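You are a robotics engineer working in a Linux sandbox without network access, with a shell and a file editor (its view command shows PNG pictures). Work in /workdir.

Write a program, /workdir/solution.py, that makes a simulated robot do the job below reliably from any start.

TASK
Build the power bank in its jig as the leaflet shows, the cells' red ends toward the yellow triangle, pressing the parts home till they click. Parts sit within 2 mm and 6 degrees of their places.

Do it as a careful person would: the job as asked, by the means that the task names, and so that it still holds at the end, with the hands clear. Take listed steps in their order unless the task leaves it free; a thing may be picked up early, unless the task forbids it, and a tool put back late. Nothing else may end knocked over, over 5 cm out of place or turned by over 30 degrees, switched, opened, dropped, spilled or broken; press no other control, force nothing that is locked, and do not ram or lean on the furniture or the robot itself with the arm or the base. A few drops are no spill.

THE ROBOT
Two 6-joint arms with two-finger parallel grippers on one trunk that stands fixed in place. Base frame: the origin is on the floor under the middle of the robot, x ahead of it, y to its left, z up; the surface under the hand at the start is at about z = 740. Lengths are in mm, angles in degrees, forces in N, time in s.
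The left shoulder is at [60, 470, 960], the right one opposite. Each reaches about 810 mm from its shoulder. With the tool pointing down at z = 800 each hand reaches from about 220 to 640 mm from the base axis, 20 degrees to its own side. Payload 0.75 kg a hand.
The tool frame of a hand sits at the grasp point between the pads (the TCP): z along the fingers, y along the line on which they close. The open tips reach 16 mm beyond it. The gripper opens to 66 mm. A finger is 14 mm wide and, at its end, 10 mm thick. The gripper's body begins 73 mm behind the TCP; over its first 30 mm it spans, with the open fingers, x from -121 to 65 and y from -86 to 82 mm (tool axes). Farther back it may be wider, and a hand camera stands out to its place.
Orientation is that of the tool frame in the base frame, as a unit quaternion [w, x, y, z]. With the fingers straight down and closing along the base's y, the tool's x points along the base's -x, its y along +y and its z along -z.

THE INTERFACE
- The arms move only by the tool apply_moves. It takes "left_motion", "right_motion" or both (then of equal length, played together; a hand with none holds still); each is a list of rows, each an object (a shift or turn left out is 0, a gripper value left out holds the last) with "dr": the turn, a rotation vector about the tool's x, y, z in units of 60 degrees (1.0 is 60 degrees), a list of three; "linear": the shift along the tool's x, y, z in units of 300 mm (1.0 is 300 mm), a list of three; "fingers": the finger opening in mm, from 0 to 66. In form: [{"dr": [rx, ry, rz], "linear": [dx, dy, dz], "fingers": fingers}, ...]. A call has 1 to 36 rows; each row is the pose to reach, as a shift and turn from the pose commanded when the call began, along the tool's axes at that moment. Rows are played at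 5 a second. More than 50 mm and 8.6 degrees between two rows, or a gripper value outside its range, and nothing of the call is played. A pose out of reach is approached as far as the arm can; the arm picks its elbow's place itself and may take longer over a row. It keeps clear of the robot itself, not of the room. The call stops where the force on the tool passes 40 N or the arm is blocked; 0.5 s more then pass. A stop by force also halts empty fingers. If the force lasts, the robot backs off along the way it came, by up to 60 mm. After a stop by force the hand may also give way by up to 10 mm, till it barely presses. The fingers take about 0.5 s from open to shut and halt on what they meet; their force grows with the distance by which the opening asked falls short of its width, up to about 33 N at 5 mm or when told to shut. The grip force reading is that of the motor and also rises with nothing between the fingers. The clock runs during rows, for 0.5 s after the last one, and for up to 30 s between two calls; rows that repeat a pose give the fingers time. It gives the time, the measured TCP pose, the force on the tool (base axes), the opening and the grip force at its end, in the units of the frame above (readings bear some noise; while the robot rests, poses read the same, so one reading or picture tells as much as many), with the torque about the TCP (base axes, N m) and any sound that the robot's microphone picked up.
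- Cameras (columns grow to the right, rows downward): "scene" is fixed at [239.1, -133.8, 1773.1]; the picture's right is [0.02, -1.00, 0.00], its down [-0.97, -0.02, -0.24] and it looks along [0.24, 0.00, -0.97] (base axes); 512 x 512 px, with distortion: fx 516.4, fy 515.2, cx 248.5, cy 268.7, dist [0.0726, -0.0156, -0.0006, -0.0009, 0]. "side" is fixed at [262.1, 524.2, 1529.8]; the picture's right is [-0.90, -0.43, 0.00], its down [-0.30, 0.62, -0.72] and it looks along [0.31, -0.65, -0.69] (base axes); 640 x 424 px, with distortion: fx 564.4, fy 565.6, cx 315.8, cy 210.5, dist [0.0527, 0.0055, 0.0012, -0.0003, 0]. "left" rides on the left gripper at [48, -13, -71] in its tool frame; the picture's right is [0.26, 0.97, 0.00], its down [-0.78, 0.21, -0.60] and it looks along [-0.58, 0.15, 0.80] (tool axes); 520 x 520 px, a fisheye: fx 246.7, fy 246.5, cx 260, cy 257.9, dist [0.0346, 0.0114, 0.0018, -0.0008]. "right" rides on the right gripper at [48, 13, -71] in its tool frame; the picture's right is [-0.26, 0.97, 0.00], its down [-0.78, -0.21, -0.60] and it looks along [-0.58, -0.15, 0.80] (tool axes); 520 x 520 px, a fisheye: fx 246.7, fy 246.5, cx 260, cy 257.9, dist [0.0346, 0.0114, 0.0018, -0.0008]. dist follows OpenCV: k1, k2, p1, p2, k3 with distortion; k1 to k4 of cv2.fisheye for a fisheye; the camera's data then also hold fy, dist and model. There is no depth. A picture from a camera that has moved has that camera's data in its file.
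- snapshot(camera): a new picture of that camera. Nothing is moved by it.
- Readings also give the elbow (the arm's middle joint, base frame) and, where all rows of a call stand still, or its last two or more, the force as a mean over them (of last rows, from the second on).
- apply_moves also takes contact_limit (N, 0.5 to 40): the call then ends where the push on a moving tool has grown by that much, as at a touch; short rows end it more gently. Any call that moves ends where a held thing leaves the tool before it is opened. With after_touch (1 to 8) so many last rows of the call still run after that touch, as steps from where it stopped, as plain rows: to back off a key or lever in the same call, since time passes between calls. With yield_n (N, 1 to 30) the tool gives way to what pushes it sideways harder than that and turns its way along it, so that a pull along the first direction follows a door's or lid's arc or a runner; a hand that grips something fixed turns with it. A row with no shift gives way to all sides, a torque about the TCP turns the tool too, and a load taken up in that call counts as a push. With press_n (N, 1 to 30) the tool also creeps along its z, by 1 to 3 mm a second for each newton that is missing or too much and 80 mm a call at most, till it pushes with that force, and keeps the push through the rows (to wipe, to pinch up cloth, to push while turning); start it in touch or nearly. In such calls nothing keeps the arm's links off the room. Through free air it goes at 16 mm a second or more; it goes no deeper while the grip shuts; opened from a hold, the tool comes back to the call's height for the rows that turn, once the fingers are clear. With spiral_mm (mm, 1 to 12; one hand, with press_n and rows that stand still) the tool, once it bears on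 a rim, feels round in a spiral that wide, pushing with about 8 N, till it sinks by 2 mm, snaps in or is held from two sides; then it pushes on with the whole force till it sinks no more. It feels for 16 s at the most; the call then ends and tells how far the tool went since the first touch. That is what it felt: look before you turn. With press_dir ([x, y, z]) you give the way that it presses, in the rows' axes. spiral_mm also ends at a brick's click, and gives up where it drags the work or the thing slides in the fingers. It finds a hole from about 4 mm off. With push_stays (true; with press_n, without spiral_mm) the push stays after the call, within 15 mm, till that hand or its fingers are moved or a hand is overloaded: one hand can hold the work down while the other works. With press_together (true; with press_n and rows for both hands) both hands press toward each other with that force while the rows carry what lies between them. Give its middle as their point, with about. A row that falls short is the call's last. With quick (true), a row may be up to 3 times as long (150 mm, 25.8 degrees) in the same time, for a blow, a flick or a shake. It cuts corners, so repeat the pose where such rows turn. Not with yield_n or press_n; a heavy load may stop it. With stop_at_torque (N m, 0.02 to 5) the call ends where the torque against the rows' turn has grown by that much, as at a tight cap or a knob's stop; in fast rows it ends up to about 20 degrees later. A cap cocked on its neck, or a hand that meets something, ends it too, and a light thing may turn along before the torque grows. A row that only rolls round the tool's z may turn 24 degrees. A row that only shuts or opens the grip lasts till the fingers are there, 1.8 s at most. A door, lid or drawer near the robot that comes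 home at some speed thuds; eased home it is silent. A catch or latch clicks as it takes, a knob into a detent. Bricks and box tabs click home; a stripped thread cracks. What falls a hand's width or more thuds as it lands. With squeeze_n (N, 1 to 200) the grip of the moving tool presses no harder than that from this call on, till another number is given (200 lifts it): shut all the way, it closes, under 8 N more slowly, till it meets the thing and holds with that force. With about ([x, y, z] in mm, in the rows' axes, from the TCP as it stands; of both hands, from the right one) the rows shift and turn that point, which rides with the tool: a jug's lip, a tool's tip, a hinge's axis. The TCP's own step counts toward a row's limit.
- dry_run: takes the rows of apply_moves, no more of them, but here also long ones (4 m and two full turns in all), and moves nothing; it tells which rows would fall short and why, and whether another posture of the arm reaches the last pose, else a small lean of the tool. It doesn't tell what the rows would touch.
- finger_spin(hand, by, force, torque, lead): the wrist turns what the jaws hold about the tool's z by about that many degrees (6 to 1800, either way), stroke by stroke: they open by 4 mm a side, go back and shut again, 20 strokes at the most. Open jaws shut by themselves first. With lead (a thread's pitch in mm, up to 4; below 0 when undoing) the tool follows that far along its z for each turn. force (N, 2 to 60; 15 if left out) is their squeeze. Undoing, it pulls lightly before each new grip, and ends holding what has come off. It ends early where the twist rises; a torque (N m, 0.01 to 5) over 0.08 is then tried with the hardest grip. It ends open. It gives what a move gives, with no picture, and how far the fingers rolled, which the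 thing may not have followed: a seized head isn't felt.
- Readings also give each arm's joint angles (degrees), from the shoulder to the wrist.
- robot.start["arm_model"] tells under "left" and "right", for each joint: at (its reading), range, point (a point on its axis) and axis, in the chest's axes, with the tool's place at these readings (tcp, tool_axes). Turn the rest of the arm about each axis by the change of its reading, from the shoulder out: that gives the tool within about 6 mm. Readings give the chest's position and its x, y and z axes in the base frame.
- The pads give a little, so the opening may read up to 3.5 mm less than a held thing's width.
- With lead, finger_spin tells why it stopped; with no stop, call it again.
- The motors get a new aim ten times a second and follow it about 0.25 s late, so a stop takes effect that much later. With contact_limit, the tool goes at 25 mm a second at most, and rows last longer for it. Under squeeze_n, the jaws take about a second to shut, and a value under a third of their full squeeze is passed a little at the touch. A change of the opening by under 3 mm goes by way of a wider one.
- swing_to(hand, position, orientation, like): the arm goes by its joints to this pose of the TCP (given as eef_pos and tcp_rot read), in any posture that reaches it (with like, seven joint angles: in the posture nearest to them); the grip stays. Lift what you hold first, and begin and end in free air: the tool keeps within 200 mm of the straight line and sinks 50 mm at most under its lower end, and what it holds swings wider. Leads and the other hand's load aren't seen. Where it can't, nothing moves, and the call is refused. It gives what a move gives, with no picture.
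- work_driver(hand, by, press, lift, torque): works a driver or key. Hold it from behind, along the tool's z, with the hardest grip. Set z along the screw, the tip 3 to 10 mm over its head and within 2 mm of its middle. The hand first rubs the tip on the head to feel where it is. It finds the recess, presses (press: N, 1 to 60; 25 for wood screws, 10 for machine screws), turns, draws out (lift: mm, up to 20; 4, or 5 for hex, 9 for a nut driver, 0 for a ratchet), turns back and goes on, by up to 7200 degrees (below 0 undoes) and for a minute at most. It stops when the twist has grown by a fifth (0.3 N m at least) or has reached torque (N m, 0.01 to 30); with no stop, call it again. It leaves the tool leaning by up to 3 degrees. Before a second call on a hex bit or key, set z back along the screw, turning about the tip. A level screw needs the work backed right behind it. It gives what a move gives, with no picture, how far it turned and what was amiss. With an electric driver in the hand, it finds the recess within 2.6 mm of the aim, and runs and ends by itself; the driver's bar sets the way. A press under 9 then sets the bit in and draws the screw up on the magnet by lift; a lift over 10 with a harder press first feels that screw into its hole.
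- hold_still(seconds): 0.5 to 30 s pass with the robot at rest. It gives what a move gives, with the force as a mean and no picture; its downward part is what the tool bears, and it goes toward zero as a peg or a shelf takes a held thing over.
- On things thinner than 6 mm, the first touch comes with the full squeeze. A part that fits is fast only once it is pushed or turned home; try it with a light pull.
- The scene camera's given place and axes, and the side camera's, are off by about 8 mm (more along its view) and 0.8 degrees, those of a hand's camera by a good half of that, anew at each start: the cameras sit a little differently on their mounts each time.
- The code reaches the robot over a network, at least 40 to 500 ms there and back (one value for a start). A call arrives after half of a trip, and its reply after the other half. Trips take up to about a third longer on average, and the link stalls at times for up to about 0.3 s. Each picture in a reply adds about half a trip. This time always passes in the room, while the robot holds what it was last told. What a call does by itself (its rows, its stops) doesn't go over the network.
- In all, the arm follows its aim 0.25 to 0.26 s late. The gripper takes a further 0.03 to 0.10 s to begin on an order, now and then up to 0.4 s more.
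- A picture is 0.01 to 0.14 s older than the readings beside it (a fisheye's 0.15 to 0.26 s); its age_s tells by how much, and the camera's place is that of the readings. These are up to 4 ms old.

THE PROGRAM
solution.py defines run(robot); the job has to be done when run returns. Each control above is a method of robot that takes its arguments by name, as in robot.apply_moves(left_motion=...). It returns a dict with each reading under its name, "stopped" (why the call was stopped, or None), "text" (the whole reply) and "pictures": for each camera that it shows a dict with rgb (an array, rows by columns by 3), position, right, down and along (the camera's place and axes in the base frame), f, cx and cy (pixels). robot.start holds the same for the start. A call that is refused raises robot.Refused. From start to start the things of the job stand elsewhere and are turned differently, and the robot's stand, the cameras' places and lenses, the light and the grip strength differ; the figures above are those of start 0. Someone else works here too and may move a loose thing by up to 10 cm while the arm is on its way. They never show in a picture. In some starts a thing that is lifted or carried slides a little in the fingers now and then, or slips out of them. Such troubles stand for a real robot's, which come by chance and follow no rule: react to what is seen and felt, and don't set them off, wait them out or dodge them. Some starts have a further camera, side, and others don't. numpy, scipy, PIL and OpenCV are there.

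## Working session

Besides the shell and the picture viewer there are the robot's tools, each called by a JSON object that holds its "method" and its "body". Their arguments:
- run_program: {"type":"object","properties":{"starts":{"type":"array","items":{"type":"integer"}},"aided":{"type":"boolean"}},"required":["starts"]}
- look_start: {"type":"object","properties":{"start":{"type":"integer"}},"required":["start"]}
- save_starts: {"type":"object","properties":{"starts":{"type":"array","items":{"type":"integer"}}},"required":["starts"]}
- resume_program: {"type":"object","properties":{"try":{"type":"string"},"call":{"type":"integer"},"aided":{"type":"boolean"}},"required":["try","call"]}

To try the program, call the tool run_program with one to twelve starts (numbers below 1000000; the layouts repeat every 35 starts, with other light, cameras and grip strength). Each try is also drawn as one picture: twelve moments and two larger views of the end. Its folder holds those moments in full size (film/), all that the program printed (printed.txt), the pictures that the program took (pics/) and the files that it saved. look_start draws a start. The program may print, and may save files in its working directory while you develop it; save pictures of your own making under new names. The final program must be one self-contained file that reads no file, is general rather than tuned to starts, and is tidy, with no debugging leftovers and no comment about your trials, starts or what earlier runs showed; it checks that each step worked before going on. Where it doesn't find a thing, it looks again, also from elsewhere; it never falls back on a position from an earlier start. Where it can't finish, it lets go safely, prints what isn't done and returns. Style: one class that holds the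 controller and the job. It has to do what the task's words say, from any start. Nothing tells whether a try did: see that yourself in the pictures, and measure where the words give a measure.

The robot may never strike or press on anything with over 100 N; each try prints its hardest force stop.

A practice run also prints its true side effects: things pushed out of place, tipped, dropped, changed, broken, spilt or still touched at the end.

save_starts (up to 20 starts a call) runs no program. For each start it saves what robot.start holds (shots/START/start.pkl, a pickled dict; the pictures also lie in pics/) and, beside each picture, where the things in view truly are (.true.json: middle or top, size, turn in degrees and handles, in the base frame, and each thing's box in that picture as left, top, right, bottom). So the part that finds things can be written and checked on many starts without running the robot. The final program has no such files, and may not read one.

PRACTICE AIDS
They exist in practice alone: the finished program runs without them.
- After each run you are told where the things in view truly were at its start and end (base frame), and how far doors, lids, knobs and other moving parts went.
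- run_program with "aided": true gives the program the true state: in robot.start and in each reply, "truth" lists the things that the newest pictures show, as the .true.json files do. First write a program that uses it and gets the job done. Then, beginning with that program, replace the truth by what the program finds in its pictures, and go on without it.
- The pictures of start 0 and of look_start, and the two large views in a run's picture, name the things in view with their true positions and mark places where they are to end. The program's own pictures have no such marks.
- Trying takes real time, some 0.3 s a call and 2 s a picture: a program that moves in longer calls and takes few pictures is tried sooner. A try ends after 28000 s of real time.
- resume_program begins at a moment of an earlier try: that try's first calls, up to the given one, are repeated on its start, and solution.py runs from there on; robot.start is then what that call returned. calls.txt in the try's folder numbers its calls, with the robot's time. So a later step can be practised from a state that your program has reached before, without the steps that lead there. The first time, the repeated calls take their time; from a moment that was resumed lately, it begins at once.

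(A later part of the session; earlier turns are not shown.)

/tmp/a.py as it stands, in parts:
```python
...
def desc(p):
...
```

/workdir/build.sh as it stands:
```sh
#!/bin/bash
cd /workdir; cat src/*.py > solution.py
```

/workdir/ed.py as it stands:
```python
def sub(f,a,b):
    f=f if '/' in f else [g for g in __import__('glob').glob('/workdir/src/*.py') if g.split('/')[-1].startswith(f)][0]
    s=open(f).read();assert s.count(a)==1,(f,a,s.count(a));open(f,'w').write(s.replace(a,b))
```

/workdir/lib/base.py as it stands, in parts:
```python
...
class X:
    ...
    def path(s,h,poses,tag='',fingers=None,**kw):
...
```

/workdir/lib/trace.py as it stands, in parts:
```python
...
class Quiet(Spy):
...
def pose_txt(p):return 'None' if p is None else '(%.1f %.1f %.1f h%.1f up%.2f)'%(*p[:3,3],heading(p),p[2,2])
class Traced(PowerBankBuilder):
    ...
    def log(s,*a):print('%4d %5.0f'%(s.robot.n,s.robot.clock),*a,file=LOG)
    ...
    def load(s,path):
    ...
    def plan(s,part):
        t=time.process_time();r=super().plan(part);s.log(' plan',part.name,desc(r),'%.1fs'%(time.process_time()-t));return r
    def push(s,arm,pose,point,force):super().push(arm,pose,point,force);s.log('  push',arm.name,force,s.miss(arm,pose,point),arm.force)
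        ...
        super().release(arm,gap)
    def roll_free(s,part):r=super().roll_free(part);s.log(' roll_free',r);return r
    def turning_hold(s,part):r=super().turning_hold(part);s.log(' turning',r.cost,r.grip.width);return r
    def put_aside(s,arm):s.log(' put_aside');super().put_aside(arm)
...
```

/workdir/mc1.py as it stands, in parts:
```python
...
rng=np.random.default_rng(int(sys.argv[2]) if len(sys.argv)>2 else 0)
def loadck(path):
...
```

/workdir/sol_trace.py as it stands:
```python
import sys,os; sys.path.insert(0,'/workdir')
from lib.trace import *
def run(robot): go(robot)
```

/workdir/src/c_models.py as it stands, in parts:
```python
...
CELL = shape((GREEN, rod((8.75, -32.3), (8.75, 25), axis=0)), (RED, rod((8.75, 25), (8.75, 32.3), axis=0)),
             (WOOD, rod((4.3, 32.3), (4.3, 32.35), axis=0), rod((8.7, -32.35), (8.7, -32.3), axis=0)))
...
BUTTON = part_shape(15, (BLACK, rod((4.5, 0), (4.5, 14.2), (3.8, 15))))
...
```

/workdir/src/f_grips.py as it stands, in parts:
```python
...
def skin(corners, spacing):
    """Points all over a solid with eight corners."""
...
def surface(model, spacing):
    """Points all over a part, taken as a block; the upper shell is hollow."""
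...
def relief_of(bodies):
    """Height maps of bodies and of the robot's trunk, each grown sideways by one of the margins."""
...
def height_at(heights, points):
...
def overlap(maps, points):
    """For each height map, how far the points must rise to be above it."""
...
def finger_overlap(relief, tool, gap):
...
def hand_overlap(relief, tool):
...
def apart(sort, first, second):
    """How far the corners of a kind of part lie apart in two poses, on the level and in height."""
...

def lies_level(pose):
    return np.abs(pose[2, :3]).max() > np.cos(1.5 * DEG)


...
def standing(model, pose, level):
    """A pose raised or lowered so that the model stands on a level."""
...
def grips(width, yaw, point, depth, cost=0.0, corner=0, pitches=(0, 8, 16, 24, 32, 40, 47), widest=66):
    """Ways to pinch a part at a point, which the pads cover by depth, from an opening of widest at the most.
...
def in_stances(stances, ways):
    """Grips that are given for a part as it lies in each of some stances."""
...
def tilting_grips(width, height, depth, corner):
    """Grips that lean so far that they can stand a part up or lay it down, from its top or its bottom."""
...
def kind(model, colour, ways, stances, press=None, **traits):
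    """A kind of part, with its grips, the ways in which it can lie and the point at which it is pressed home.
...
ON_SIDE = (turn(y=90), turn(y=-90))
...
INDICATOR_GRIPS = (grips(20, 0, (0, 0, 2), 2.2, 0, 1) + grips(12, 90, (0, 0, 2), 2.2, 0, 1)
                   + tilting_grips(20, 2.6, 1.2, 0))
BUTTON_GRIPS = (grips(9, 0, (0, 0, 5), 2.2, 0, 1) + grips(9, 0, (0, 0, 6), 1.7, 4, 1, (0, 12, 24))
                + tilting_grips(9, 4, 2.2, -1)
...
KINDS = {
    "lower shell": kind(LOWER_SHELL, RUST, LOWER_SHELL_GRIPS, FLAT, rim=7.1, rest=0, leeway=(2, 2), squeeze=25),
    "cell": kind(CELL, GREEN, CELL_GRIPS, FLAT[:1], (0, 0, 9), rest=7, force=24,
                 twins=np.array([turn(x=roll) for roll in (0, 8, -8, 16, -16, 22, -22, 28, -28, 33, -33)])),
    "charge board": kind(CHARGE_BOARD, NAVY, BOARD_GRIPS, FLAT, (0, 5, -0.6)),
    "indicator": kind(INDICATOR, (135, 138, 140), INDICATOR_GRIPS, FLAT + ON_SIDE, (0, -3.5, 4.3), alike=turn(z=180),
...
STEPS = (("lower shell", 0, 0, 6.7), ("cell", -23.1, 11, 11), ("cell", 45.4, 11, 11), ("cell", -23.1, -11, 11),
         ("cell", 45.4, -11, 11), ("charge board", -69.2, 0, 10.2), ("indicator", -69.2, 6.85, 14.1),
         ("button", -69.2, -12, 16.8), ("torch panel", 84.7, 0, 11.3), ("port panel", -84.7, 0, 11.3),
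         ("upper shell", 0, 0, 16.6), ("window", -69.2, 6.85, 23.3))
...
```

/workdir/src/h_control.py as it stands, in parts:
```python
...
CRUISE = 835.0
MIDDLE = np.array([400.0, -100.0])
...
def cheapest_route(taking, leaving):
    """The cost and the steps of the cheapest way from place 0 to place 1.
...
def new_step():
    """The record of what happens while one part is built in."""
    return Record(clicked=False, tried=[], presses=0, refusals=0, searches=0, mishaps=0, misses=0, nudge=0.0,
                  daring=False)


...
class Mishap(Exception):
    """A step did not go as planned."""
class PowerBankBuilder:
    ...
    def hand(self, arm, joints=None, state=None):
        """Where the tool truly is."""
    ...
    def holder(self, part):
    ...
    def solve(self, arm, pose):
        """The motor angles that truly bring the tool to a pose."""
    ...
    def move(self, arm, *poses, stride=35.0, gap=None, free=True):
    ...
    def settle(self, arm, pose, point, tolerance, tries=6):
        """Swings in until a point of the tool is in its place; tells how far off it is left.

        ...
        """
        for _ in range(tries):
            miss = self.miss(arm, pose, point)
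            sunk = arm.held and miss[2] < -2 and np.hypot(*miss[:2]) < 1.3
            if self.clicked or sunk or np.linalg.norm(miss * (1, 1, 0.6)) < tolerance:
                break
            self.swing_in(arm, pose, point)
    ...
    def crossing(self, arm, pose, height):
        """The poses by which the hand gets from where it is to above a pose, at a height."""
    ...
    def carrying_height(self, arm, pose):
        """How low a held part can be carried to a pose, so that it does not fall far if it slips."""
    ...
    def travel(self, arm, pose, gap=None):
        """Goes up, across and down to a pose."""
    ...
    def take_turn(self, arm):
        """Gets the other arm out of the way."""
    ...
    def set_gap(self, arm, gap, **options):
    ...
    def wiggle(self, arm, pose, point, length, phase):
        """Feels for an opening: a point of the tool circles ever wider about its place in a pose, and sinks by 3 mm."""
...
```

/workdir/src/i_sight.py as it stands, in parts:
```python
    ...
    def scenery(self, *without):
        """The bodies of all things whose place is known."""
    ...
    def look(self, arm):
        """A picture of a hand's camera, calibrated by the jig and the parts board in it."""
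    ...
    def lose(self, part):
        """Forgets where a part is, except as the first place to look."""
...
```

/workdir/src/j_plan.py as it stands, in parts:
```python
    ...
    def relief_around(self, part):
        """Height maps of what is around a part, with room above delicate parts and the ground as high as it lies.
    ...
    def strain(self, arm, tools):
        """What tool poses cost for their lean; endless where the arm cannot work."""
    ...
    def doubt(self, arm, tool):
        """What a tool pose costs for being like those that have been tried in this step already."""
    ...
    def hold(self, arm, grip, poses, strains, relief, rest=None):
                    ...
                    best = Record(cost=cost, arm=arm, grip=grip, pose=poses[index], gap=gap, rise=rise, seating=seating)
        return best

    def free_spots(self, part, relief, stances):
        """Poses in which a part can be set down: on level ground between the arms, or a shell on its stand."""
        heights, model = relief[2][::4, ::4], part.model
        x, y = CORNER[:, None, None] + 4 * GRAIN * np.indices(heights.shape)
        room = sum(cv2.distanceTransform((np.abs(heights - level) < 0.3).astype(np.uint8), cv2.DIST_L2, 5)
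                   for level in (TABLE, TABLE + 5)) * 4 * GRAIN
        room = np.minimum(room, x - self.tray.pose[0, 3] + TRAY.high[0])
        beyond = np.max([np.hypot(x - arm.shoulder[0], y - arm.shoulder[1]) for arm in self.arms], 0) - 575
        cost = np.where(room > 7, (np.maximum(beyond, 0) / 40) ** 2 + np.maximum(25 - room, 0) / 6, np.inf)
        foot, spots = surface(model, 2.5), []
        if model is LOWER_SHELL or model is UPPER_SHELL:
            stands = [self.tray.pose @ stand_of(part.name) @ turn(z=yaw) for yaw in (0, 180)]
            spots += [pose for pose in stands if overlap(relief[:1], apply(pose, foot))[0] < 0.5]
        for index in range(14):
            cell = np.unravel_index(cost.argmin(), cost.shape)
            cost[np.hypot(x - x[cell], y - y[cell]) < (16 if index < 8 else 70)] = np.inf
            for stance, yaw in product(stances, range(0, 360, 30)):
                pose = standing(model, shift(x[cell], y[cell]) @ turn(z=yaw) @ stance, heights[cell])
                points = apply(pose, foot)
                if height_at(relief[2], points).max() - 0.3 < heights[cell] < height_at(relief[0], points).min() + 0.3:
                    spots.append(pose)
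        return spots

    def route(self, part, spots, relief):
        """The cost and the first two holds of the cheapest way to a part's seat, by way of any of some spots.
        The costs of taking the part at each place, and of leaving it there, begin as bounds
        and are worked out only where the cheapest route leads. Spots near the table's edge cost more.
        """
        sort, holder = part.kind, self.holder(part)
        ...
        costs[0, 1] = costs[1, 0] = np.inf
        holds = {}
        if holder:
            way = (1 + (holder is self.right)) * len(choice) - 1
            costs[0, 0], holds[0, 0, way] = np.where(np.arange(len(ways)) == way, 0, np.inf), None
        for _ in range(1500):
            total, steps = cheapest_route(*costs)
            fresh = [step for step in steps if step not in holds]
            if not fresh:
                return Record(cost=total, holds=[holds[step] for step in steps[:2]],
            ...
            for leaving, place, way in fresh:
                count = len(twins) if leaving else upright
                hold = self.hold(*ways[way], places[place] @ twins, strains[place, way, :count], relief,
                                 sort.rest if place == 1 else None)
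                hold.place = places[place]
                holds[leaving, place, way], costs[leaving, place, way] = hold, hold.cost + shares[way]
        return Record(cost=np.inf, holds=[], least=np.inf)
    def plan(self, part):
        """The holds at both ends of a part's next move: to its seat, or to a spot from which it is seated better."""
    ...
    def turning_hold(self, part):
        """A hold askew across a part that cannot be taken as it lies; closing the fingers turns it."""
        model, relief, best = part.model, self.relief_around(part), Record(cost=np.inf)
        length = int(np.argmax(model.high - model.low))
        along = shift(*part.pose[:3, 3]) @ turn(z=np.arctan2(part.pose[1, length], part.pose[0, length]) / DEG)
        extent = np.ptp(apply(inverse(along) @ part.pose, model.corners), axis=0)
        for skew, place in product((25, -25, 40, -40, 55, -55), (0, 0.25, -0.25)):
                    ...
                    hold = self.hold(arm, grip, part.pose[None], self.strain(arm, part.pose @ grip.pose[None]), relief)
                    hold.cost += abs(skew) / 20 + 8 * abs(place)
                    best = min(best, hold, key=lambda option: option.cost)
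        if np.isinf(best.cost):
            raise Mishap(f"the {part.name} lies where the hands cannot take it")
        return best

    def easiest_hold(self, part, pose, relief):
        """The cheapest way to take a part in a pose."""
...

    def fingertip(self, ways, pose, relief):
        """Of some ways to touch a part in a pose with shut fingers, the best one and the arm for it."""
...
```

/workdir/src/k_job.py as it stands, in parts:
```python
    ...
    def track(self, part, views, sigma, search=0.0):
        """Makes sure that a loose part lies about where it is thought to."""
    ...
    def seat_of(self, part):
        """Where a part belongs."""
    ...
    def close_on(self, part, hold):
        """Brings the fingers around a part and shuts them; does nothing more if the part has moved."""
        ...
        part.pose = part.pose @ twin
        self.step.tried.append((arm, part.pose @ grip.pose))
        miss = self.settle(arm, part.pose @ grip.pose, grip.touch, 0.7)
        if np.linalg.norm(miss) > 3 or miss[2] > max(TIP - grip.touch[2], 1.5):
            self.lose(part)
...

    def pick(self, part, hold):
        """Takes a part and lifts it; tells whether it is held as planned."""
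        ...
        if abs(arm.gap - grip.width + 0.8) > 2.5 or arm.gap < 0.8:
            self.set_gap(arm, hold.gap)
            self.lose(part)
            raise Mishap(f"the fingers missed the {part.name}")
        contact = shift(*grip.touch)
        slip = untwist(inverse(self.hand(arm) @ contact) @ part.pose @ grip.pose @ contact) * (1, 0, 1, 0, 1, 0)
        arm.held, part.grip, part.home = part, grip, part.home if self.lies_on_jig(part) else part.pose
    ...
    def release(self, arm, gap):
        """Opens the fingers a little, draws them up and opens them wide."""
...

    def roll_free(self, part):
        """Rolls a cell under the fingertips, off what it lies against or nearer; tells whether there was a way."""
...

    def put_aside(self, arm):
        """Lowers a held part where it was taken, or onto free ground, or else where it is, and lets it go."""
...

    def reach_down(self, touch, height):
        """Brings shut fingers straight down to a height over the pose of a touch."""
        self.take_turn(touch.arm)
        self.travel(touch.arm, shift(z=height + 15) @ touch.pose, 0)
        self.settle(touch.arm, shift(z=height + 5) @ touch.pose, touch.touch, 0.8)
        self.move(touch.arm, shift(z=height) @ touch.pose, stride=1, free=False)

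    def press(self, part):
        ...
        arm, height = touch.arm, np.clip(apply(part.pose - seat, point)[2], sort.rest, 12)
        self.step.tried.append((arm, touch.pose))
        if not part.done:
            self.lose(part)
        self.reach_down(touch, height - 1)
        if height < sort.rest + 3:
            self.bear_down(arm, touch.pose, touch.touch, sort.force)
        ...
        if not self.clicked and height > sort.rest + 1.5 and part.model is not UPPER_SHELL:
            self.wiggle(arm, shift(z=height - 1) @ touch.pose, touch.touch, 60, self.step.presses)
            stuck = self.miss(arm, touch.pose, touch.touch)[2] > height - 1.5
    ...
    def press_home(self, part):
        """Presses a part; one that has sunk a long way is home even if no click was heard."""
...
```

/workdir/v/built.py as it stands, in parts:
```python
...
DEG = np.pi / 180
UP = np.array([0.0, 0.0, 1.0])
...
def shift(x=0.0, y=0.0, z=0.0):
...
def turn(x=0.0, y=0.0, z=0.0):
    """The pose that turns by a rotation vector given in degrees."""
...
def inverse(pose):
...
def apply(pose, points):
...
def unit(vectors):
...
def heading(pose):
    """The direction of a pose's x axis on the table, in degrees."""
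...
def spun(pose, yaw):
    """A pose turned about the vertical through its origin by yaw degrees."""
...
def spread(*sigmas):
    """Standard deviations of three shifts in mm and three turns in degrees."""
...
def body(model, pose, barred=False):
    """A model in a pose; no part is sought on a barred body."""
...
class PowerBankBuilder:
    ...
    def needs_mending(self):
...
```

```bash
cd /workdir; ./py - <<'EOF'
from ed import sub
import re
s=open('src/k_job.py').read()
a=s.index('    def roll_free(self, part):');b=s.index('    def put_aside(self, arm):')
s=s[:a]+'''    def drag_free(self, part, drag):
        """Drags or rolls a part under the fingertips."""
        arm, planned = drag.arm, part.pose
        self.take_turn(arm)
        self.travel(arm, shift(z=25) @ drag.pose, 50)
        self.track(part, [self.look(arm)], spread(4, 4, 0.5, 0.2, 0.2, 4), 6)
        drag.pose = shift(*(part.pose - planned)[:3, 3]) @ drag.pose
        self.step.tried.append((arm, drag.pose))
        self.lose(part)
        self.reach_down(drag, -2.5)
        self.move(arm, shift(*(drag.course - 2.5 * UP)) @ drag.pose, stride=1.5, free=False)
        part.last_seen = shift(*drag.course / 2) @ part.last_seen
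        self.release(arm, 0)

    def turn_free(self, part, hold):
        """Turns a part by shutting the fingers askew on it, and draws it in if it lies far out."""
        if self.close_on(part, hold):
            away = part.pose[:2, 3] - hold.arm.shoulder[:2]
            draw = shift(*(-25 * unit(away)), 2)
            ground = overlap(relief_of(self.scenery(part))[2:3], apply(draw @ part.pose, surface(part.model, 3)))
            if np.linalg.norm(away) > 660 and ground[0] < 0:
                self.move(hold.arm, draw @ self.hand(hold.arm), stride=2, free=False)
                part.pose = draw @ part.pose
            self.release(hold.arm, hold.gap)
            self.lose(part)

    def dislodge(self, part):
        """Moves a part that cannot be taken as it lies; of the two ways to do so, neither is tried all the time."""
        self.step.misses, self.step.dislodgings = 0, self.step.dislodgings + 1
        drag, hold = self.best_drag(part), self.turning_hold(part)
        if hold.cost + (-100 if self.step.dislodgings % 3 == 0 else 70) < drag.cost:
            self.turn_free(part, hold)
        elif np.isfinite(drag.cost):
            self.drag_free(part, drag)
        elif part.kind.press and self.step.dislodgings % 2 == 0 and apart(part.kind, part.pose, self.seat_of(part))[0] < 10:
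            self.press_home(part)
        else:
            self.lose(part)
            self.step.searches += 1
            raise Mishap(f"the {part.name} lies where the hands cannot take it")

    def carry(self, part):
        """Makes the next move with a part: to its seat, to a better spot, or only so that it can be taken."""
        for self.step.daring in (False, True):
            holds = self.plan(part)
            if holds:
                break
        if self.holder(part) and not holds:
            self.put_aside(self.holder(part))
        elif not holds or self.step.misses > 2 and not self.holder(part):
            self.dislodge(part)
        elif self.holder(part) or self.pick(part, holds[0]):
            (self.insert if holds[1].seating else self.set_down)(part, holds[1])

'''+s[b:]
open('src/k_job.py','w').write(s)
sub('k_','''        self.step.tried.append((arm, part.pose @ grip.pose))
''','''        self.step.tried.append((arm, part.pose @ grip.pose))
        self.step.misses += 1
''')
sub('k_','''        contact = shift(*grip.touch)
        slip =''','''        self.step.misses, contact = 0, shift(*grip.touch)
        slip =''')
sub('h_','''    return Record(clicked=False, tried=[], presses=0, refusals=0, searches=0, mishaps=0, misses=0, nudge=0.0,
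                  daring=False)''','''    return Record(clicked=False, daring=False, tried=[], nudge=0.0, presses=0, refusals=0, searches=0, mishaps=0,
                  misses=0, dislodgings=0)''')
sub('j_','''        length = int(np.argmax(model.high - model.low))
        along = shift(*part.pose[:3, 3]) @ turn(z=np.arctan2(part.pose[1, length], part.pose[0, length]) / DEG)
''','''        along = lengthwise(model, part.pose)
''')
sub('j_','''        if np.isinf(best.cost):
            raise Mishap(f"the {part.name} lies where the hands cannot take it")
        return best
''','''        return best

    def best_drag(self, part):
        """The best way to drag a part under the fingertips: off what it lies against, or nearer to the arms."""
        model, relief, best = part.model, self.relief_around(part), Record(cost=np.inf)
        along, tops = lengthwise(model, part.pose), relief_of([body(model, part.pose)])[0]
        core = apply(part.pose, np.clip(surface(model, 2), model.low + 1.5, model.high - 1.5))
        half, rolls = np.ptp(apply(inverse(along), core), axis=0) / 2, model is CELL
        places = np.array([(0, 0), (0.5, 0), (-0.5, 0), (1, 0), (-1, 0)] + [(0, 1), (0, -1)] * (not rolls)) * half[:2]
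        for angle in (90, 270) if rolls else range(0, 360, 45):
            course = 20 * (along @ turn(z=angle))[:3, 0]
            moved = shift(*course * (0.5 if rolls else 0.8))
            if overlap(relief[:1], apply(moved, core))[0] > max(overlap(relief[:1], core)[0] + 0.5, 0):
                continue
            ways = []
            for place in places:
                point = apply(along, (*place, 0))
                point[2] = height_at(tops, point)
                point = apply(inverse(along), point - rolls * course / 4)
                ways += [way for yaw in range(0, 180, 30) for way in grips(
                    0, yaw, point, 0, 5 * np.linalg.norm(place / half[:2]), 1, (0, 20, 30, 40, 46, 51))]
            drag, distance = self.fingertip(ways, along, relief, course), np.hypot(*((moved @ along)[:2, 3] - MIDDLE))
            drag.cost += min(self.easiest_hold(part, moved @ part.pose, relief).cost, 60) + distance / 20
            best = min(best, drag, key=lambda option: option.cost)
        return best
''')
s=open('src/j_plan.py').read()
a=s.index('    def fingertip(self')
s=s[:a]+'''    def fingertip(self, ways, pose, relief, course=np.zeros(3)):
        """Of some ways to touch a part in a pose with shut fingers and go on by a course, the best one and its arm."""
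        tools, best = pose @ [way.pose for way in ways], Record(cost=np.inf)
        for arm in self.arms:
            costs = np.maximum(self.strain(arm, tools), self.strain(arm, shift(*course) @ tools)) + 2 * arm.parked
            costs += np.abs(self.solve(arm, tools)[:, 5] - arm.joints[5]) / 200 + [way.cost for way in ways]
            for index in np.argsort(costs):
                if costs[index] >= best.cost:
                    break
                ends = tools[index], shift(*course) @ tools[index]
                depths = np.max([finger_overlap(relief, tool, 0) for tool in ends], 0)
                cost = costs[index] + np.clip(depths + 0.3, 0, 1) @ (60, 12, 2) + self.doubt(arm, ends[0])
                cost += 1000 * any(hand_overlap(relief, tool) > 0 for tool in ends)
                if cost < best.cost:
                    best = Record(cost=cost, arm=arm, pose=ends[0], touch=ways[index].touch, course=course)
        return best
'''
open('src/j_plan.py','w').write(s)
sub('f_','''def lies_level(pose):''','''def lengthwise(model, pose):
    """A level pose in the middle of a model, with its x axis along the model's longest side."""
    length = np.argmax((model.high - model.low) * np.hypot(*pose[:2, :3]))
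    return shift(*pose[:3, 3]) @ turn(z=np.arctan2(pose[1, length], pose[0, length]) / DEG)


def lies_level(pose):''')
s=open('lib/trace.py').read()
s=s.replace("    def roll_free(s,part):r=super().roll_free(part);s.log(' roll_free',r);return r\n","    def best_drag(s,part):\n        t=time.process_time();r=super().best_drag(part);s.log(' drag %.1f'%r.cost,*((r.arm.name,r.course,r.pose[:3,3],'lean %.0f'%(np.arccos(-r.pose[2,2])/DEG)) if np.isfinite(r.cost) else ()),'%.1fs'%(time.process_time()-t));return r\n")
s=s.replace("s.log(' turning',r.cost,r.grip.width)","s.log(' turning',r.cost)").replace("s.log(' plan',part.name,desc(r),","s.log(' plan',part.name,desc(r),'DARING'*s.step.daring,")
open('lib/trace.py','w').write(s)
EOF
./build.sh; cat > mc2.py <<'EOF'
# parts lying against walls / far out: which fallback applies?
from mc1 import *
import collections
def wall_cases(n):
    files=sorted(glob.glob('/workdir/runs/040_start*/ck_step*.pkl'));out=[]
    while len(out)<n:
        f=files[rng.integers(len(files))];i=int(f[-6:-4]);b=loadck(f);part=b.parts[i]
        if part.pose is None:continue
        relief=relief_of(b.scenery(part));seat=b.seat_of(part);t=rng.uniform(0,1)**2
        c=seat[:3,3]*(1-t)+part.pose[:3,3]*t+rng.normal(0,30,3)
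        st=part.kind.stances[0] if len(part.kind.stances)<3 or rng.random()<0.25 else part.kind.stances[rng.integers(2,len(part.kind.stances))]
        pose=shift(c[0],c[1],800)@turn(z=rng.uniform(0,360))@st
        pts=apply(pose,skin(part.model.corners,2));h=height_at(relief[0],pts)
        if np.ptp(h)>.3 or pts[:,0].min()<215:continue
        pose=standing(part.model,pose,h.max());pts=apply(pose,skin(part.model.corners,2));a=rng.uniform(0,7);d=np.array([np.cos(a),np.sin(a),0])
        for k in range(1,60):
            hh=height_at(relief[0],pts+k*d)
            if hh.max()>h.max()+2:break
        else:continue
        if height_at(relief[0],pose[:3,3]+(k-1)*d)<h.max()-.3 or (pts+k*d)[:,0].min()<215:continue
        out.append((f,i,shift(*(k-1)*d)@pose))
    return out
def judge2(f,i,pose):
    b=loadck(f);part=b.parts[i];part.pose=pose;b.step=new_step()
    for a in b.arms:a.held=None
    if b.lies_in_seat(part):return 'seat',0
    for b.step.daring in (False,True):
        h=b.easiest_hold(part,pose,b.relief_around(part))
        if np.isfinite(h.cost):return ('daring' if b.step.daring else 'hold' if h.cost<15 else 'tight'),h.cost
    t=time.process_time();d=b.best_drag(part);u=b.turning_hold(part);c='%.0f/%.0f %.1fs'%(d.cost,u.cost,time.process_time()-t)
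    return ('turn' if u.cost+70<d.cost else 'drag' if np.isfinite(d.cost) else 'NONE'),c
if __name__=='__main__':
    mode=sys.argv[1];fn='scratch/mc_%s.pkl'%mode
    if not os.path.exists(fn):pickle.dump(wall_cases(250),open(fn,'wb'))
    C=pickle.load(open(fn,'rb'));R=collections.defaultdict(collections.Counter)
    for k,(f,i,pose) in enumerate(C):
        r,c=judge2(f,i,pose);R[STEPS[i][0]][r]+=1
        if r in('NONE','turn','drag'):print(k,r,c,f[14:25],STEPS[i][0],pose[:3,3].round(),'h%.0f'%heading(lengthwise(KINDS[STEPS[i][0]].model,pose)),'tilt %.0f'%(np.arccos(np.abs(pose[2,:3]).max())/DEG),flush=True)
    for k,v in R.items():print(k,dict(v))
EOF
(timeout 500 ./py mc2.py wall > scratch/o_wall.txt 2>&1 &) ; timeout 500 ./py mc2.py person 2>&1 | tail -40; sleep 20; cat scratch/o_wall.txt
```

```text
15 drag 31/8 4.2s 038_start26 port panel [608.  47. 753.] h179 tilt 12
35 NONE inf/inf 1.6s 038_start18 cell [ 772. -207.  749.] h50 tilt 0
40 drag 56/15 1.7s 038_start26 cell [648. 101. 749.] h-102 tilt 0
49 NONE inf/inf 4.1s 039_start30 port panel [ 782. -237.  749.] h66 tilt 0
58 drag 53/10 1.8s 039_start29 cell [611. -57. 749.] h142 tilt 0
79 drag 6/inf 1.7s 039_start34 cell [ 333. -183.  754.] h-4 tilt 0
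91 drag 95/inf 1.6s 038_start18 cell [ 762. -289.  749.] h109 tilt 0
119 drag 7/inf 4.1s 038_start17 cell [ 352. -145.  754.] h-3 tilt 0
134 NONE inf/inf 1.5s 038_start18 cell [ 773. -215.  749.] h91 tilt 0
136 drag 39/7 2.3s 038_start7/ charge board [561. -30. 743.] h86 tilt 0
159 drag 97/inf 1.4s 039_start22 cell [712. -80. 749.] h-174 tilt 0
215 drag 84/14 1.7s 039_start33 cell [615. -52. 749.] h-64 tilt 0
216 drag 86/30 2.3s 039_start28 charge board [616. -40. 743.] h102 tilt 0
219 NONE inf/inf 1.4s 039_start22 cell [716. -74. 749.] h148 tilt 0
222 drag 87/22 1.9s 039_start14 cell [ 674. -134.  749.] h125 tilt 0
243 turn 88/14 1.6s 038_start6/ cell [ 688. -159.  749.] h-43 tilt 0
259 drag 47/19 4.0s 039_start20 torch panel [685. -83. 749.] h-168 tilt 0
267 drag 49/14 1.7s 038_start11 cell [610. -39. 749.] h-69 tilt 0
cell {'hold': 87, 'tight': 9, 'NONE': 3, 'drag': 9, 'daring': 3, 'turn': 1}
indicator {'hold': 40}
charge board {'tight': 9, 'hold': 17, 'daring': 1, 'drag': 2}
port panel {'hold': 26, 'daring': 1, 'drag': 1, 'NONE': 1, 'tight': 1}
window {'hold': 27}
torch panel {'hold': 30, 'tight': 1, 'drag': 1}
button {'hold': 30}
```

```bash
cd /workdir; sleep 45; cat scratch/o_wall.txt
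```

```text
17 drag 6/3 1.7s 040_start37 torch panel [397. -97. 748.] h-152 tilt 0
23 drag 24/3 1.9s 040_start42 indicator [405.  -3. 751.] h65 tilt 0
28 drag 23/4 2.2s 040_start42 indicator [461.  12. 751.] h-38 tilt 0
31 drag 69/3 2.0s 040_start36 indicator [ 477. -122.  751.] h56 tilt 0
```

```bash
cd /workdir; sleep 60; cat scratch/o_wall.txt
```

```text
17 drag 6/3 1.7s 040_start37 torch panel [397. -97. 748.] h-152 tilt 0
23 drag 24/3 1.9s 040_start42 indicator [405.  -3. 751.] h65 tilt 0
28 drag 23/4 2.2s 040_start42 indicator [461.  12. 751.] h-38 tilt 0
31 drag 69/3 2.0s 040_start36 indicator [ 477. -122.  751.] h56 tilt 0
35 drag 37/1 2.2s 040_start66 indicator [399. -28. 751.] h-42 tilt 0
41 drag 16/inf 1.8s 040_start66 indicator [361. 154. 745.] h160 tilt 0
43 drag 73/3 1.4s 040_start40 window [334. 144. 742.] h-32 tilt 0
44 drag 66/7 1.6s 040_start53 window [392. -17. 742.] h-26 tilt 0
46 turn 74/4 1.9s 040_start46 indicator [371. 146. 746.] h140 tilt 0
52 NONE inf/inf 1.1s 040_start53 cell [ 730. -172.  749.] h116 tilt 0
58 drag 22/inf 2.3s 040_start36 button [542.  38. 745.] h-125 tilt 0
59 drag 36/4 3.7s 040_start40 button [380. 150. 745.] h39 tilt 0
61 drag 33/1 1.8s 040_start40 indicator [345. 254. 746.] h-63 tilt 0
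68 drag 26/4 1.8s 040_start61 indicator [495.  35. 751.] h125 tilt 0
71 drag 16/5 3.4s 040_start54 button [284.  35. 745.] h-29 tilt 0
73 drag 48/23 1.4s 040_start53 cell [626.   8. 749.] h175 tilt 0
74 drag 16/2 1.6s 040_start54 charge board [469. -40. 748.] h61 tilt 0
75 drag 24/3 3.4s 040_start53 button [367.  -6. 745.] h-144 tilt 0
76 drag 8/2 1.9s 040_start46 indicator [413.  47. 750.] h30 tilt 0
82 turn inf/20 1.4s 040_start37 cell [282. -11. 749.] h-171 tilt 0
85 drag 90/inf 1.0s 040_start36 cell [670. -70. 749.] h-57 tilt 0
88 drag 72/3 1.6s 040_start61 indicator [369. 136. 746.] h33 tilt 0
90 drag 31/4 3.7s 040_start37 button [387. -18. 745.] h140 tilt 0
92 drag 21/1 2.2s 040_start41 indicator [466.  57. 751.] h150 tilt 0
```

```bash
cd /workdir; cat > t47.py <<'EOF'
import glob,re
for f in sorted(glob.glob('runs/03[6-9]_start*/log.txt')+glob.glob('runs/04*_start*/log.txt')):
    L=open(f).read().split('\n')
    for i,l in enumerate(L):
        if 'RECOVER' in l and ('left the tool' in l or 'slipped' in l):
            held=[k for k in L[:i] if ' held ' in k][-1];pl=[k for k in L[:i] if ' plan ' in k][-1]
            nxt=[k for k in L[i+1:i+40] if ' plan ' in k or 'DONE' in k];j=L.index(nxt[0],i) if nxt else i
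            loc=[k for k in L[i:j] if 'locate' in k]
            g=lambda k:re.findall(r'\((\d+\.\d \S+ \S+) h(\S+) up(\S+)\)',k)[-1]
            print(f[5:16],l.split()[1],'dt',int(l.split()[1])-int(held.split()[1]),re.search(r'row \d+|slipped',l)[0],' '.join(pl.split()[3:6]),'SEAT' in pl,g(held)[0],'->',g(loc[-1]) if loc else '?')
EOF
./py t47.py; tail -12 scratch/o_wall.txt
```

```text
160 drag 22/4 2.8s 040_start40 button [394. 251. 745.] h-43 tilt 0
168 drag 19/inf 2.7s 040_start40 button [373. 169. 758.] h20 tilt 0
174 drag 14/inf 2.4s 040_start36 button [477.  11. 745.] h9 tilt 0
176 drag 40/10 1.4s 040_start61 cell [619. -83. 749.] h-44 tilt 0
194 drag 67/inf 2.0s 040_start66 indicator [341.  35. 746.] h161 tilt 0
200 drag 22/2 2.0s 040_start36 indicator [459. -34. 751.] h-149 tilt 0
203 drag 18/inf 3.2s 040_start54 button [333.  71. 758.] h168 tilt 0
206 drag 43/6 2.0s 040_start66 indicator [274.  49. 746.] h153 tilt 0
209 drag 70/3 1.5s 040_start40 port panel [287.  56. 748.] h-150 tilt 0
210 NONE inf/inf 1.0s 040_start61 cell [688. -24. 749.] h129 tilt 0
211 drag 70/inf 2.9s 040_start66 cell [338. -49. 754.] h2 tilt 0
221 NONE inf/inf 1.1s 040_start36 cell [665. -12. 749.] h-46 tilt 0Traceback (most recent call last):
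  File "/workdir/t47.py", line 6, in <module>
    held=[k for k in L[:i] if ' held ' in k][-1];pl=[k for k in L[:i] if ' plan ' in k][-1]
                                                    ~~~~~~~~~~~~~~~~~~~~~~~~~~~~~~~~~~~^^^^
IndexError: list index out of range
```

```bash
cd /workdir; sed -i "s/runs\/03\[6-9\]_start/runs\/03[8-9]_start/" t47.py; ./py t47.py; tail -9 scratch/o_wall.txt
```

```text
200 drag 22/2 2.0s 040_start36 indicator [459. -34. 751.] h-149 tilt 0
203 drag 18/inf 3.2s 040_start54 button [333.  71. 758.] h168 tilt 0
206 drag 43/6 2.0s 040_start66 indicator [274.  49. 746.] h153 tilt 0
209 drag 70/3 1.5s 040_start40 port panel [287.  56. 748.] h-150 tilt 0
210 NONE inf/inf 1.0s 040_start61 cell [688. -24. 749.] h129 tilt 0
211 drag 70/inf 2.9s 040_start66 cell [338. -49. 754.] h2 tilt 0
221 NONE inf/inf 1.1s 040_start36 cell [665. -12. 749.] h-46 tilt 0
222 drag 84/14 2.0s 040_start48 torch panel [ 699. -217.  743.] h-111 tilt 0
229 drag 84/16 1.1s 040_start60 cell [621. -22. 749.] h103 tilt 0Traceback (most recent call last):
  File "/workdir/t47.py", line 10, in <module>
    print(f[5:16],l.split()[1],'dt',int(l.split()[1])-int(held.split()[1]),re.search(r'row \d+|slipped',l)[0],' '.join(pl.split()[3:6]),'SEAT' in pl,g(held)[0],'->',g(loc[-1]) if loc else '?')
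                                                      ~~~^^^^^^^^^^^^^^^^^
ValueError: invalid literal for int() with base 10: 'stopped'
```

```bash
cd /workdir; sed -i "s/if 'RECOVER' in l and/if 'RECOVER' in l and l.split()[2]=='RECOVER' and/; s/if ' held ' in k\]/if ' held (' in k]/" t47.py; ./py t47.py; tail -9 scratch/o_wall.txt
```

```text
222 drag 84/14 2.0s 040_start48 torch panel [ 699. -217.  743.] h-111 tilt 0
229 drag 84/16 1.1s 040_start60 cell [621. -22. 749.] h103 tilt 0
cell {'hold': 61, 'tight': 11, 'NONE': 4, 'drag': 5, 'turn': 1, 'daring': 3}
torch panel {'hold': 35, 'tight': 2, 'drag': 2, 'daring': 1}
charge board {'hold': 9, 'drag': 1, 'daring': 1}
window {'hold': 27, 'drag': 2, 'tight': 1, 'daring': 2}
port panel {'hold': 12, 'tight': 4, 'daring': 2, 'drag': 1}
button {'hold': 30, 'tight': 1, 'drag': 12}
indicator {'hold': 4, 'drag': 13, 'turn': 1, 'tight': 2}Traceback (most recent call last):
  File "/workdir/t47.py", line 6, in <module>
    held=[k for k in L[:i] if ' held (' in k][-1];pl=[k for k in L[:i] if ' plan ' in k][-1]
         ~~~~~~~~~~~~~~~~~~~~~~~~~~~~~~~~~~~~^^^^
IndexError: list index out of range
```

```bash
cd /workdir; sed -i "s/if ' held (' in k\]/if ' held ' in k and 'gap' in k]/" t47.py; ./py t47.py
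```

```text
038_start11 1314 dt 4 row 6 charge board left True 479.2 92.9 773.3 -> ('455.1 99.5 746.7', '0.4', '1.00')
038_start18 1676 dt 215 row 5 port panel left True 324.4 46.4 790.5 -> ('636.5 24.1 751.1', '-139.8', '0.95')
038_start26 660 dt 4 row 7 cell left w18 True 348.4 -102.2 772.5 -> ('347.0 -100.7 754.2', '-153.7', '1.00')
038_start26 1114 dt 65 row 4 cell left w18 True 325.0 -54.1 767.2 -> ('323.4 -55.9 753.7', '-89.5', '1.00')
038_start26 1197 dt 148 row 5 cell left w18 True 325.0 -54.1 767.2 -> ('323.6 -55.8 753.8', '-89.5', '1.00')
038_start8/ 781 dt 68 row 7 cell right w18 False 409.4 210.4 785.2 -> ('472.2 -179.1 751.8', '66.1', '1.00')Traceback (most recent call last):
  File "/workdir/t47.py", line 6, in <module>
    held=[k for k in L[:i] if ' held ' in k and 'gap' in k][-1];pl=[k for k in L[:i] if ' plan ' in k][-1]
         ~~~~~~~~~~~~~~~~~~~~~~~~~~~~~~~~~~~~~~~~~~~~~~~~~~^^^^
IndexError: list index out of range
```

```bash
cd /workdir; ./py - <<'EOF'
from ed import sub
s=open('src/k_job.py').read()
a=s.index('    def turn_free(self, part, hold):');b=s.index('    def carry(self, part):')
s=s[:a]+'''    def turn_free(self, part, hold):
        """Shuts the fingers askew on a part, which turns it, and puts it on free ground."""
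        arm = hold.arm
        if self.close_on(part, hold):
            if arm.gap < 2:
                self.let_be(part, hold)
            arm.held, part.grip, part.home = part, Record(**dict(vars(hold.grip), width=arm.gap)), None
            part.in_hand = inverse(self.hand(arm)) @ spun(part.pose, hold.skew)
            self.move(arm, shift(z=25) @ self.hand(arm), stride=6)
            self.put_aside(arm)

    def dislodge(self, part):
        """Moves a part that cannot be taken as it lies; a way to do so costs more each time it is tried."""
        step, drag, hold = self.step, self.best_drag(part), self.turning_hold(part)
        if hold.cost + 40 * step.turns < drag.cost + 40 * step.drags:
            step.turns += 1
            self.turn_free(part, hold)
        elif np.isfinite(drag.cost):
            step.drags += 1
            self.drag_free(part, drag)
        elif part.kind.press and step.searches % 2 and apart(part.kind, part.pose, self.seat_of(part))[0] < 10:
            step.searches += 1
            self.press_home(part)
        else:
            step.searches += 1
            self.lose(part)
            raise Mishap(f"the {part.name} lies where the hands cannot take it")

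'''+s[b:]
open('src/k_job.py','w').write(s)
sub('k_','''            self.dislodge(part)
''','''            self.step.misses = -1
            self.dislodge(part)
''')
sub('k_','''            self.set_gap(arm, hold.gap)
            self.lose(part)
            raise Mishap(f"the fingers missed the {part.name}")
''','''            self.let_be(part, hold)
''')
sub('k_','''    def pick(self, part, hold):''','''    def let_be(self, part, hold):
        """Gives up a part that the fingers have not got hold of."""
        self.set_gap(hold.arm, hold.gap)
        self.lose(part)
        raise Mishap(f"the fingers missed the {part.name}")

    def pick(self, part, hold):''')
sub('h_','misses=0, dislodgings=0)','misses=0, turns=0, drags=0)')
sub('j_','''                    hold.cost += abs(skew) / 20 + 8 * abs(place)
''','''                    hold.cost, hold.skew = hold.cost + abs(skew) / 20 + 8 * abs(place), skew
''')
sub('f_','''                   + tilting_grips(20, 2.6, 1.2, 0))''','''                   + tilting_grips(20, 2.6, 1.2, 0)
                   + in_stances(ON_SIDE, grips(20, 0, (0, 0, 3), 2.2, 1, 1) + grips(9.6, 90, (0, 0, 3), 2.2, 1, 1)))''')
# press: start at the part's real place, gentler wiggle
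sub('k_','''        self.reach_down(touch, height - 1)
''','''        self.reach_down(touch, height - 1, offset if np.linalg.norm(offset) > 1 and not sort.delicate else (0, 0))
''')
sub('k_','''        self.step.tried.append((arm, touch.pose))
        if not part.done:''','''        offset = np.clip(apply(part.pose - seat, point)[:2], -2, 2)
        self.step.tried.append((arm, touch.pose))
        if not part.done:''')
sub('k_','''    def reach_down(self, touch, height):
        """Brings shut fingers straight down to a height over the pose of a touch."""
        self.take_turn(touch.arm)
        self.travel(touch.arm, shift(z=height + 15) @ touch.pose, 0)
        self.settle(touch.arm, shift(z=height + 5) @ touch.pose, touch.touch, 0.8)
        self.move(touch.arm, shift(z=height) @ touch.pose, stride=1, free=False)
''','''    def reach_down(self, touch, height, offset=(0, 0)):
        """Brings shut fingers straight down to a height over the pose of a touch, and an offset beside it."""
        self.take_turn(touch.arm)
        self.travel(touch.arm, shift(*offset, height + 15) @ touch.pose, 0)
        self.settle(touch.arm, shift(*offset, height + 5) @ touch.pose, touch.touch, 0.8)
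        self.move(touch.arm, shift(*offset, height) @ touch.pose, stride=1, free=False)
''')
sub('k_','self.wiggle(arm, shift(z=height - 1) @ touch.pose','self.wiggle(arm, shift(z=height - 0.3) @ touch.pose')
sub('h_','''        for _ in range(tries):
            miss = self.miss(arm, pose, point)
            sunk = arm.held and miss[2] < -2 and np.hypot(*miss[:2]) < 1.3
            if self.clicked or sunk or np.linalg.norm(miss * (1, 1, 0.6)) < tolerance:
''','''        for attempt in range(tries):
            miss = self.miss(arm, pose, point)
            sunk, blocked = arm.held and miss[2] < -2 and np.hypot(*miss[:2]) < 1.3, attempt > 1 and miss[2] > 4.5
            if self.clicked or sunk or blocked or np.linalg.norm(miss * (1, 1, 0.6)) < tolerance:
''')
EOF
./build.sh; cat > lib/chaos.py <<'EOF'
# practice only: every part is dropped once on its way, to exercise the recovery
from lib.trace import *
Quiet.cap=7000
class Chaos(Traced):
    dropped=();rng=None;share=1
    def pick(s,part,hold):
        r=super().pick(part,hold)
        if s.rng is None:s.rng=np.random.default_rng(int(abs(s.jig.pose[0,3])*1000));s.dropped=[]
        if not any(p is part for p in s.dropped) and not s.needs_mending():
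            s.dropped.append(part)
            if part.name=='cell' and s.rng.random()<0.5:return r
            arm=hold.arm;here=s.hand(arm);seat=s.seat_of(part)
            for _ in range(30):
                t=s.rng.uniform(0.1,1);c=t*(seat-part.pose)[:2,3]+s.rng.normal(0,8,2)
                dy=(heading(seat)-heading(part.pose)+180)%360-180
                goal=shift(*c)@spun(here,np.clip(dy*t,-60,60)+s.rng.normal(0,10));goal[2,3]=CRUISE
                if np.isfinite(s.strain(arm,goal)):break
            else:return r
            goal[2,3]=s.carrying_height(arm,goal)
            s.move(arm,*s.crossing(arm,goal,goal[2,3]),stride=20)
            s.log('CHAOS drop',part.name,'t%.2f'%t,pose_txt(s.hand(arm)@part.in_hand))
            s.set_gap(arm,min(arm.gap+8,66));part.pose=s.hand(arm)@part.in_hand;s.lose(part);part.doubtful=part.model is BUTTON;arm.held=None
            raise Mishap('chaos')
        return r
    def build_in(s,part):
        t=s.robot.clock
        try:super().build_in(part)
        except Mishap as e:
            s.log('FAILED',e)
            if part is s.parts[0]:raise
            for a in s.arms:
                if a.held:s.put_aside(a)
            s.given_up+=bool(part.kind.press);part.pose=part.pose if part.pose is not None else shift(700,400,745)
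EOF
cat sol_trace.py; sed 's/lib.trace/lib.chaos/; s/go(robot)/go(robot,Chaos)/' sol_trace.py > sol_chaos.py; cat sol_chaos.py; cat > t48.py <<'EOF'
from mc2 import *
from plantest import desc
for f,i,pose in (('runs/040_start36/ck_over0517.pkl',7,None),('runs/040_start54/ck_over0548.pkl',7,None),('runs/040_start48/ck_over0587.pkl',10,None)):
    b=loadck(f);p=b.parts[i];b.step=new_step()
    for b.step.daring in (False,True):
        t=time.process_time();h=b.plan(p);print(f,b.step.daring,desc(h),'%.1fs'%(time.process_time()-t),(inverse(p.pose)@h[0].pose@h[0].grip.pose@np.r_[h[0].grip.touch,1]).round(1) if h else '')
    d=b.best_drag(p);print('  drag',d.cost,getattr(d,'course',None),'turn',b.turning_hold(p).cost)
EOF
./py t48.py; ./py t31.py 2>&1 | tail -22 | cut -c1-170
```

```text
import sys,os; sys.path.insert(0,'/workdir')
from lib.trace import *
def run(robot): go(robot)
import sys,os; sys.path.insert(0,'/workdir')
from lib.chaos import *
def run(robot): go(robot,Chaos)
runs/040_start36/ck_over0517.pkl False None 0.5s 
runs/040_start36/ck_over0517.pkl True left w9 g0.0 take 11.1 lean 40 gap 25 leave 11.6 lean 40 rise 0.0 (array([352., -24., 752.]), 0, 'up1.0') 2.8s [0. 0. 5. 1.]
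  drag 35.754062203694744 [-18.65  -7.22   0.  ] turn inf
runs/040_start54/ck_over0548.pkl False None 15.9s 
runs/040_start54/ck_over0548.pkl True left w9 g1.0 take 1.9 lean 8 gap 25 leave 0.4 lean 8 rise 0.0 (array([446.,   0., 750.]), -90, 'up0.0') 13.3s [0. 0. 0. 1.]
  drag 14.937862359479858 [ 13.65 -14.61   0.  ] turn inf
runs/040_start48/ck_over0587.pkl False right w47.8 g11.0 take 0.6 lean 9 gap 63.8 leave 0.0 lean 0 rise 0.0 SEAT 0.7s [-66.   -0.    2.5   1. ]
runs/040_start48/ck_over0587.pkl True right w47.8 g11.0 take 0.6 lean 9 gap 63.8 leave 0.0 lean 0 rise 0.0 SEAT 0.7s [-66.   -0.    2.5   1. ]
  drag 7.151205825024432 [ 0.61 19.99  0.  ] turn inf
039_start14 upper shell [340.84 126.6  754.33 -16.42   0.49   5.39] left w47.8 g11.0 take 5.6 lean 16 gap 51.8 leave 0.3 lean 0 rise 0.0 SEAT 1.0
038_start11 lower shell [ 335.02  122.66  755.4     0.1   -29.92 -177.13] left w2.9 g8.0 take 2.6 lean 19 gap 11 leave 0.0 lean 0 rise 0.0 SEAT 0.7
039_start29 upper shell [348.4  -28.29 754.35 -17.15   0.54   3.5 ] left w47.8 g11.0 take 5.9 lean 18 gap 51.8 leave 0.9 lean 8 rise 0.0 SEAT 1.2
039_start15 lower shell [372.8   -9.3  756.9   29.    -0.23  -0.88] right w2.9 g8.0 take 5.8 lean 29 gap 11 leave 0.0 lean 0 rise 0.0 (array([332., -61., 760.]), 179, 'up
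039_start27 button [ 590.5 -441.7  747.5    0.     0.    30. ] right w9 g0.0 take 0.0 lean 0 gap 25 leave 0.9 lean 0 rise 1.4 SEAT 0.3
cell 788>810>809 (0.3s) | cell 785>816>809 (0.1s) | charge 785>809>807 (0.1s) | indica 790>815>815 (0.1s) | button 780>820>820 (0.1s) | 
cell 784>809>808 (0.2s) | 
cell 789>814>809 (0.2s) | charge 784>809>807 (0.1s) | indica 790>813>814 (0.1s) | button 792>819>820 (0.1s) | port p 779>825>814 (0.2s) | upper  793>815>813 (0.1s) | 
```

```bash
cd /workdir; ./py - <<'EOF'
from ed import sub
sub('j_','''        and are worked out only where the cheapest route leads. Spots near the table's edge cost more.
''','''        and are worked out only where the cheapest route leads. The longer that takes, the more
        a known step is preferred. Spots near the table's edge cost more.
''')
sub('j_','''        holds = {}
        if holder:''','''        holds, unknown = {}, np.ones(costs.shape)
        if holder:''')
sub('j_','''            costs[0, 0], holds[0, 0, way] = np.where(np.arange(len(ways)) == way, 0, np.inf), None
        for _ in range(1500):
            total, steps = cheapest_route(*costs)
''','''            costs[0, 0], holds[0, 0, way] = np.where(np.arange(len(ways)) == way, 0, np.inf), None
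            unknown[0, 0, way] = 0
        for count in range(1500):
            total, steps = cheapest_route(*(costs + unknown * max(count - 60, 0) / 30))
''')
sub('j_','''                hold.place = places[place]
''','''                hold.place, unknown[leaving, place, way] = places[place], 0
''')
sub('j_','''                count = len(twins) if leaving else upright
                hold = self.hold(*ways[way], places[place] @ twins, strains[place, way, :count], relief,
                                 sort.rest if place == 1 else None)
''','''                burdens = strains[place, way, :len(twins) if leaving else upright]
                hold = self.hold(*ways[way], places[place] @ twins, burdens, relief, sort.rest if place == 1 else None)
''')
EOF
./build.sh; ./py t48.py; cat > t49.py <<'EOF'
from mc2 import *
from plantest import desc
C=pickle.load(open('scratch/mc_wall.pkl','rb'))[int(sys.argv[1])::4]
for k,(f,i,pose) in enumerate(C):
    b=loadck(f);p=b.parts[i];b.step=new_step();p.pose=pose
    for a in b.arms:a.held=None
    if np.isinf(b.easiest_hold(p,pose,b.relief_around(p)).cost):continue
    t=time.process_time();h=b.plan(p);t=time.process_time()-t
    if not h or t>5:print(k,p.name,pose[:3,3].round(),'up%.1f'%pose[2,2],desc(h)[:60],'%.1fs'%t,flush=True)
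EOF
./py t49.py 0 > scratch/o1.txt & ./py t49.py 1; wait; cat scratch/o1.txt
```

```text
runs/040_start36/ck_over0517.pkl False None 0.5s 
runs/040_start36/ck_over0517.pkl True left w9 g0.0 take 11.1 lean 40 gap 25 leave 11.6 lean 40 rise 0.0 (array([352., -24., 752.]), 0, 'up1.0') 2.7s [0. 0. 5. 1.]
  drag 35.754062203694744 [-18.65  -7.22   0.  ] turn inf
runs/040_start54/ck_over0548.pkl False left w9 g1.0 take 1.9 lean 8 gap 25 leave 0.5 lean 8 rise 0.0 (array([430.,   0., 750.]), -90, 'up0.0') 10.8s [0. 0. 0. 1.]
runs/040_start54/ck_over0548.pkl True right w9 g6.2 take 22.6 lean 47 gap 25 leave 14.2 lean 34 rise 0.0 (array([300., -40., 752.]), 0, 'up1.0') 5.7s [0. 0. 5. 1.]
  drag 14.937862359479858 [ 13.65 -14.61   0.  ] turn inf
runs/040_start48/ck_over0587.pkl False right w47.8 g11.0 take 0.6 lean 9 gap 63.8 leave 0.0 lean 0 rise 0.0 SEAT 0.8s [-66.   -0.    2.5   1. ]
runs/040_start48/ck_over0587.pkl True right w47.8 g11.0 take 0.6 lean 9 gap 63.8 leave 0.0 lean 0 rise 0.0 SEAT 0.7s [-66.   -0.    2.5   1. ]
  drag 7.151205825024432 [ 0.61 19.99  0.  ] turn inf
35 button [421. -73. 750.] up0.0 right w9 g6.2 take 7.2 lean 8 gap 25 leave 0.4 lean 8 rise 0 6.5s
41 button [341. 147. 745.] up0.0 left w9 g6.2 take 7.8 lean 16 gap 13 leave 1.8 lean 16 rise  5.2s
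Traceback (most recent call last):
  File "/workdir/t49.py", line 9, in <module>
    if not h or t>5:print(k,p.name,pose[:3,3].round(),'up%.1f'%pose[2,2],desc(h)[:60],'%.1fs'%t,flush=True)
                                                                         ~~~~~~~^^^^^
TypeError: 'NoneType' object is not subscriptable
```

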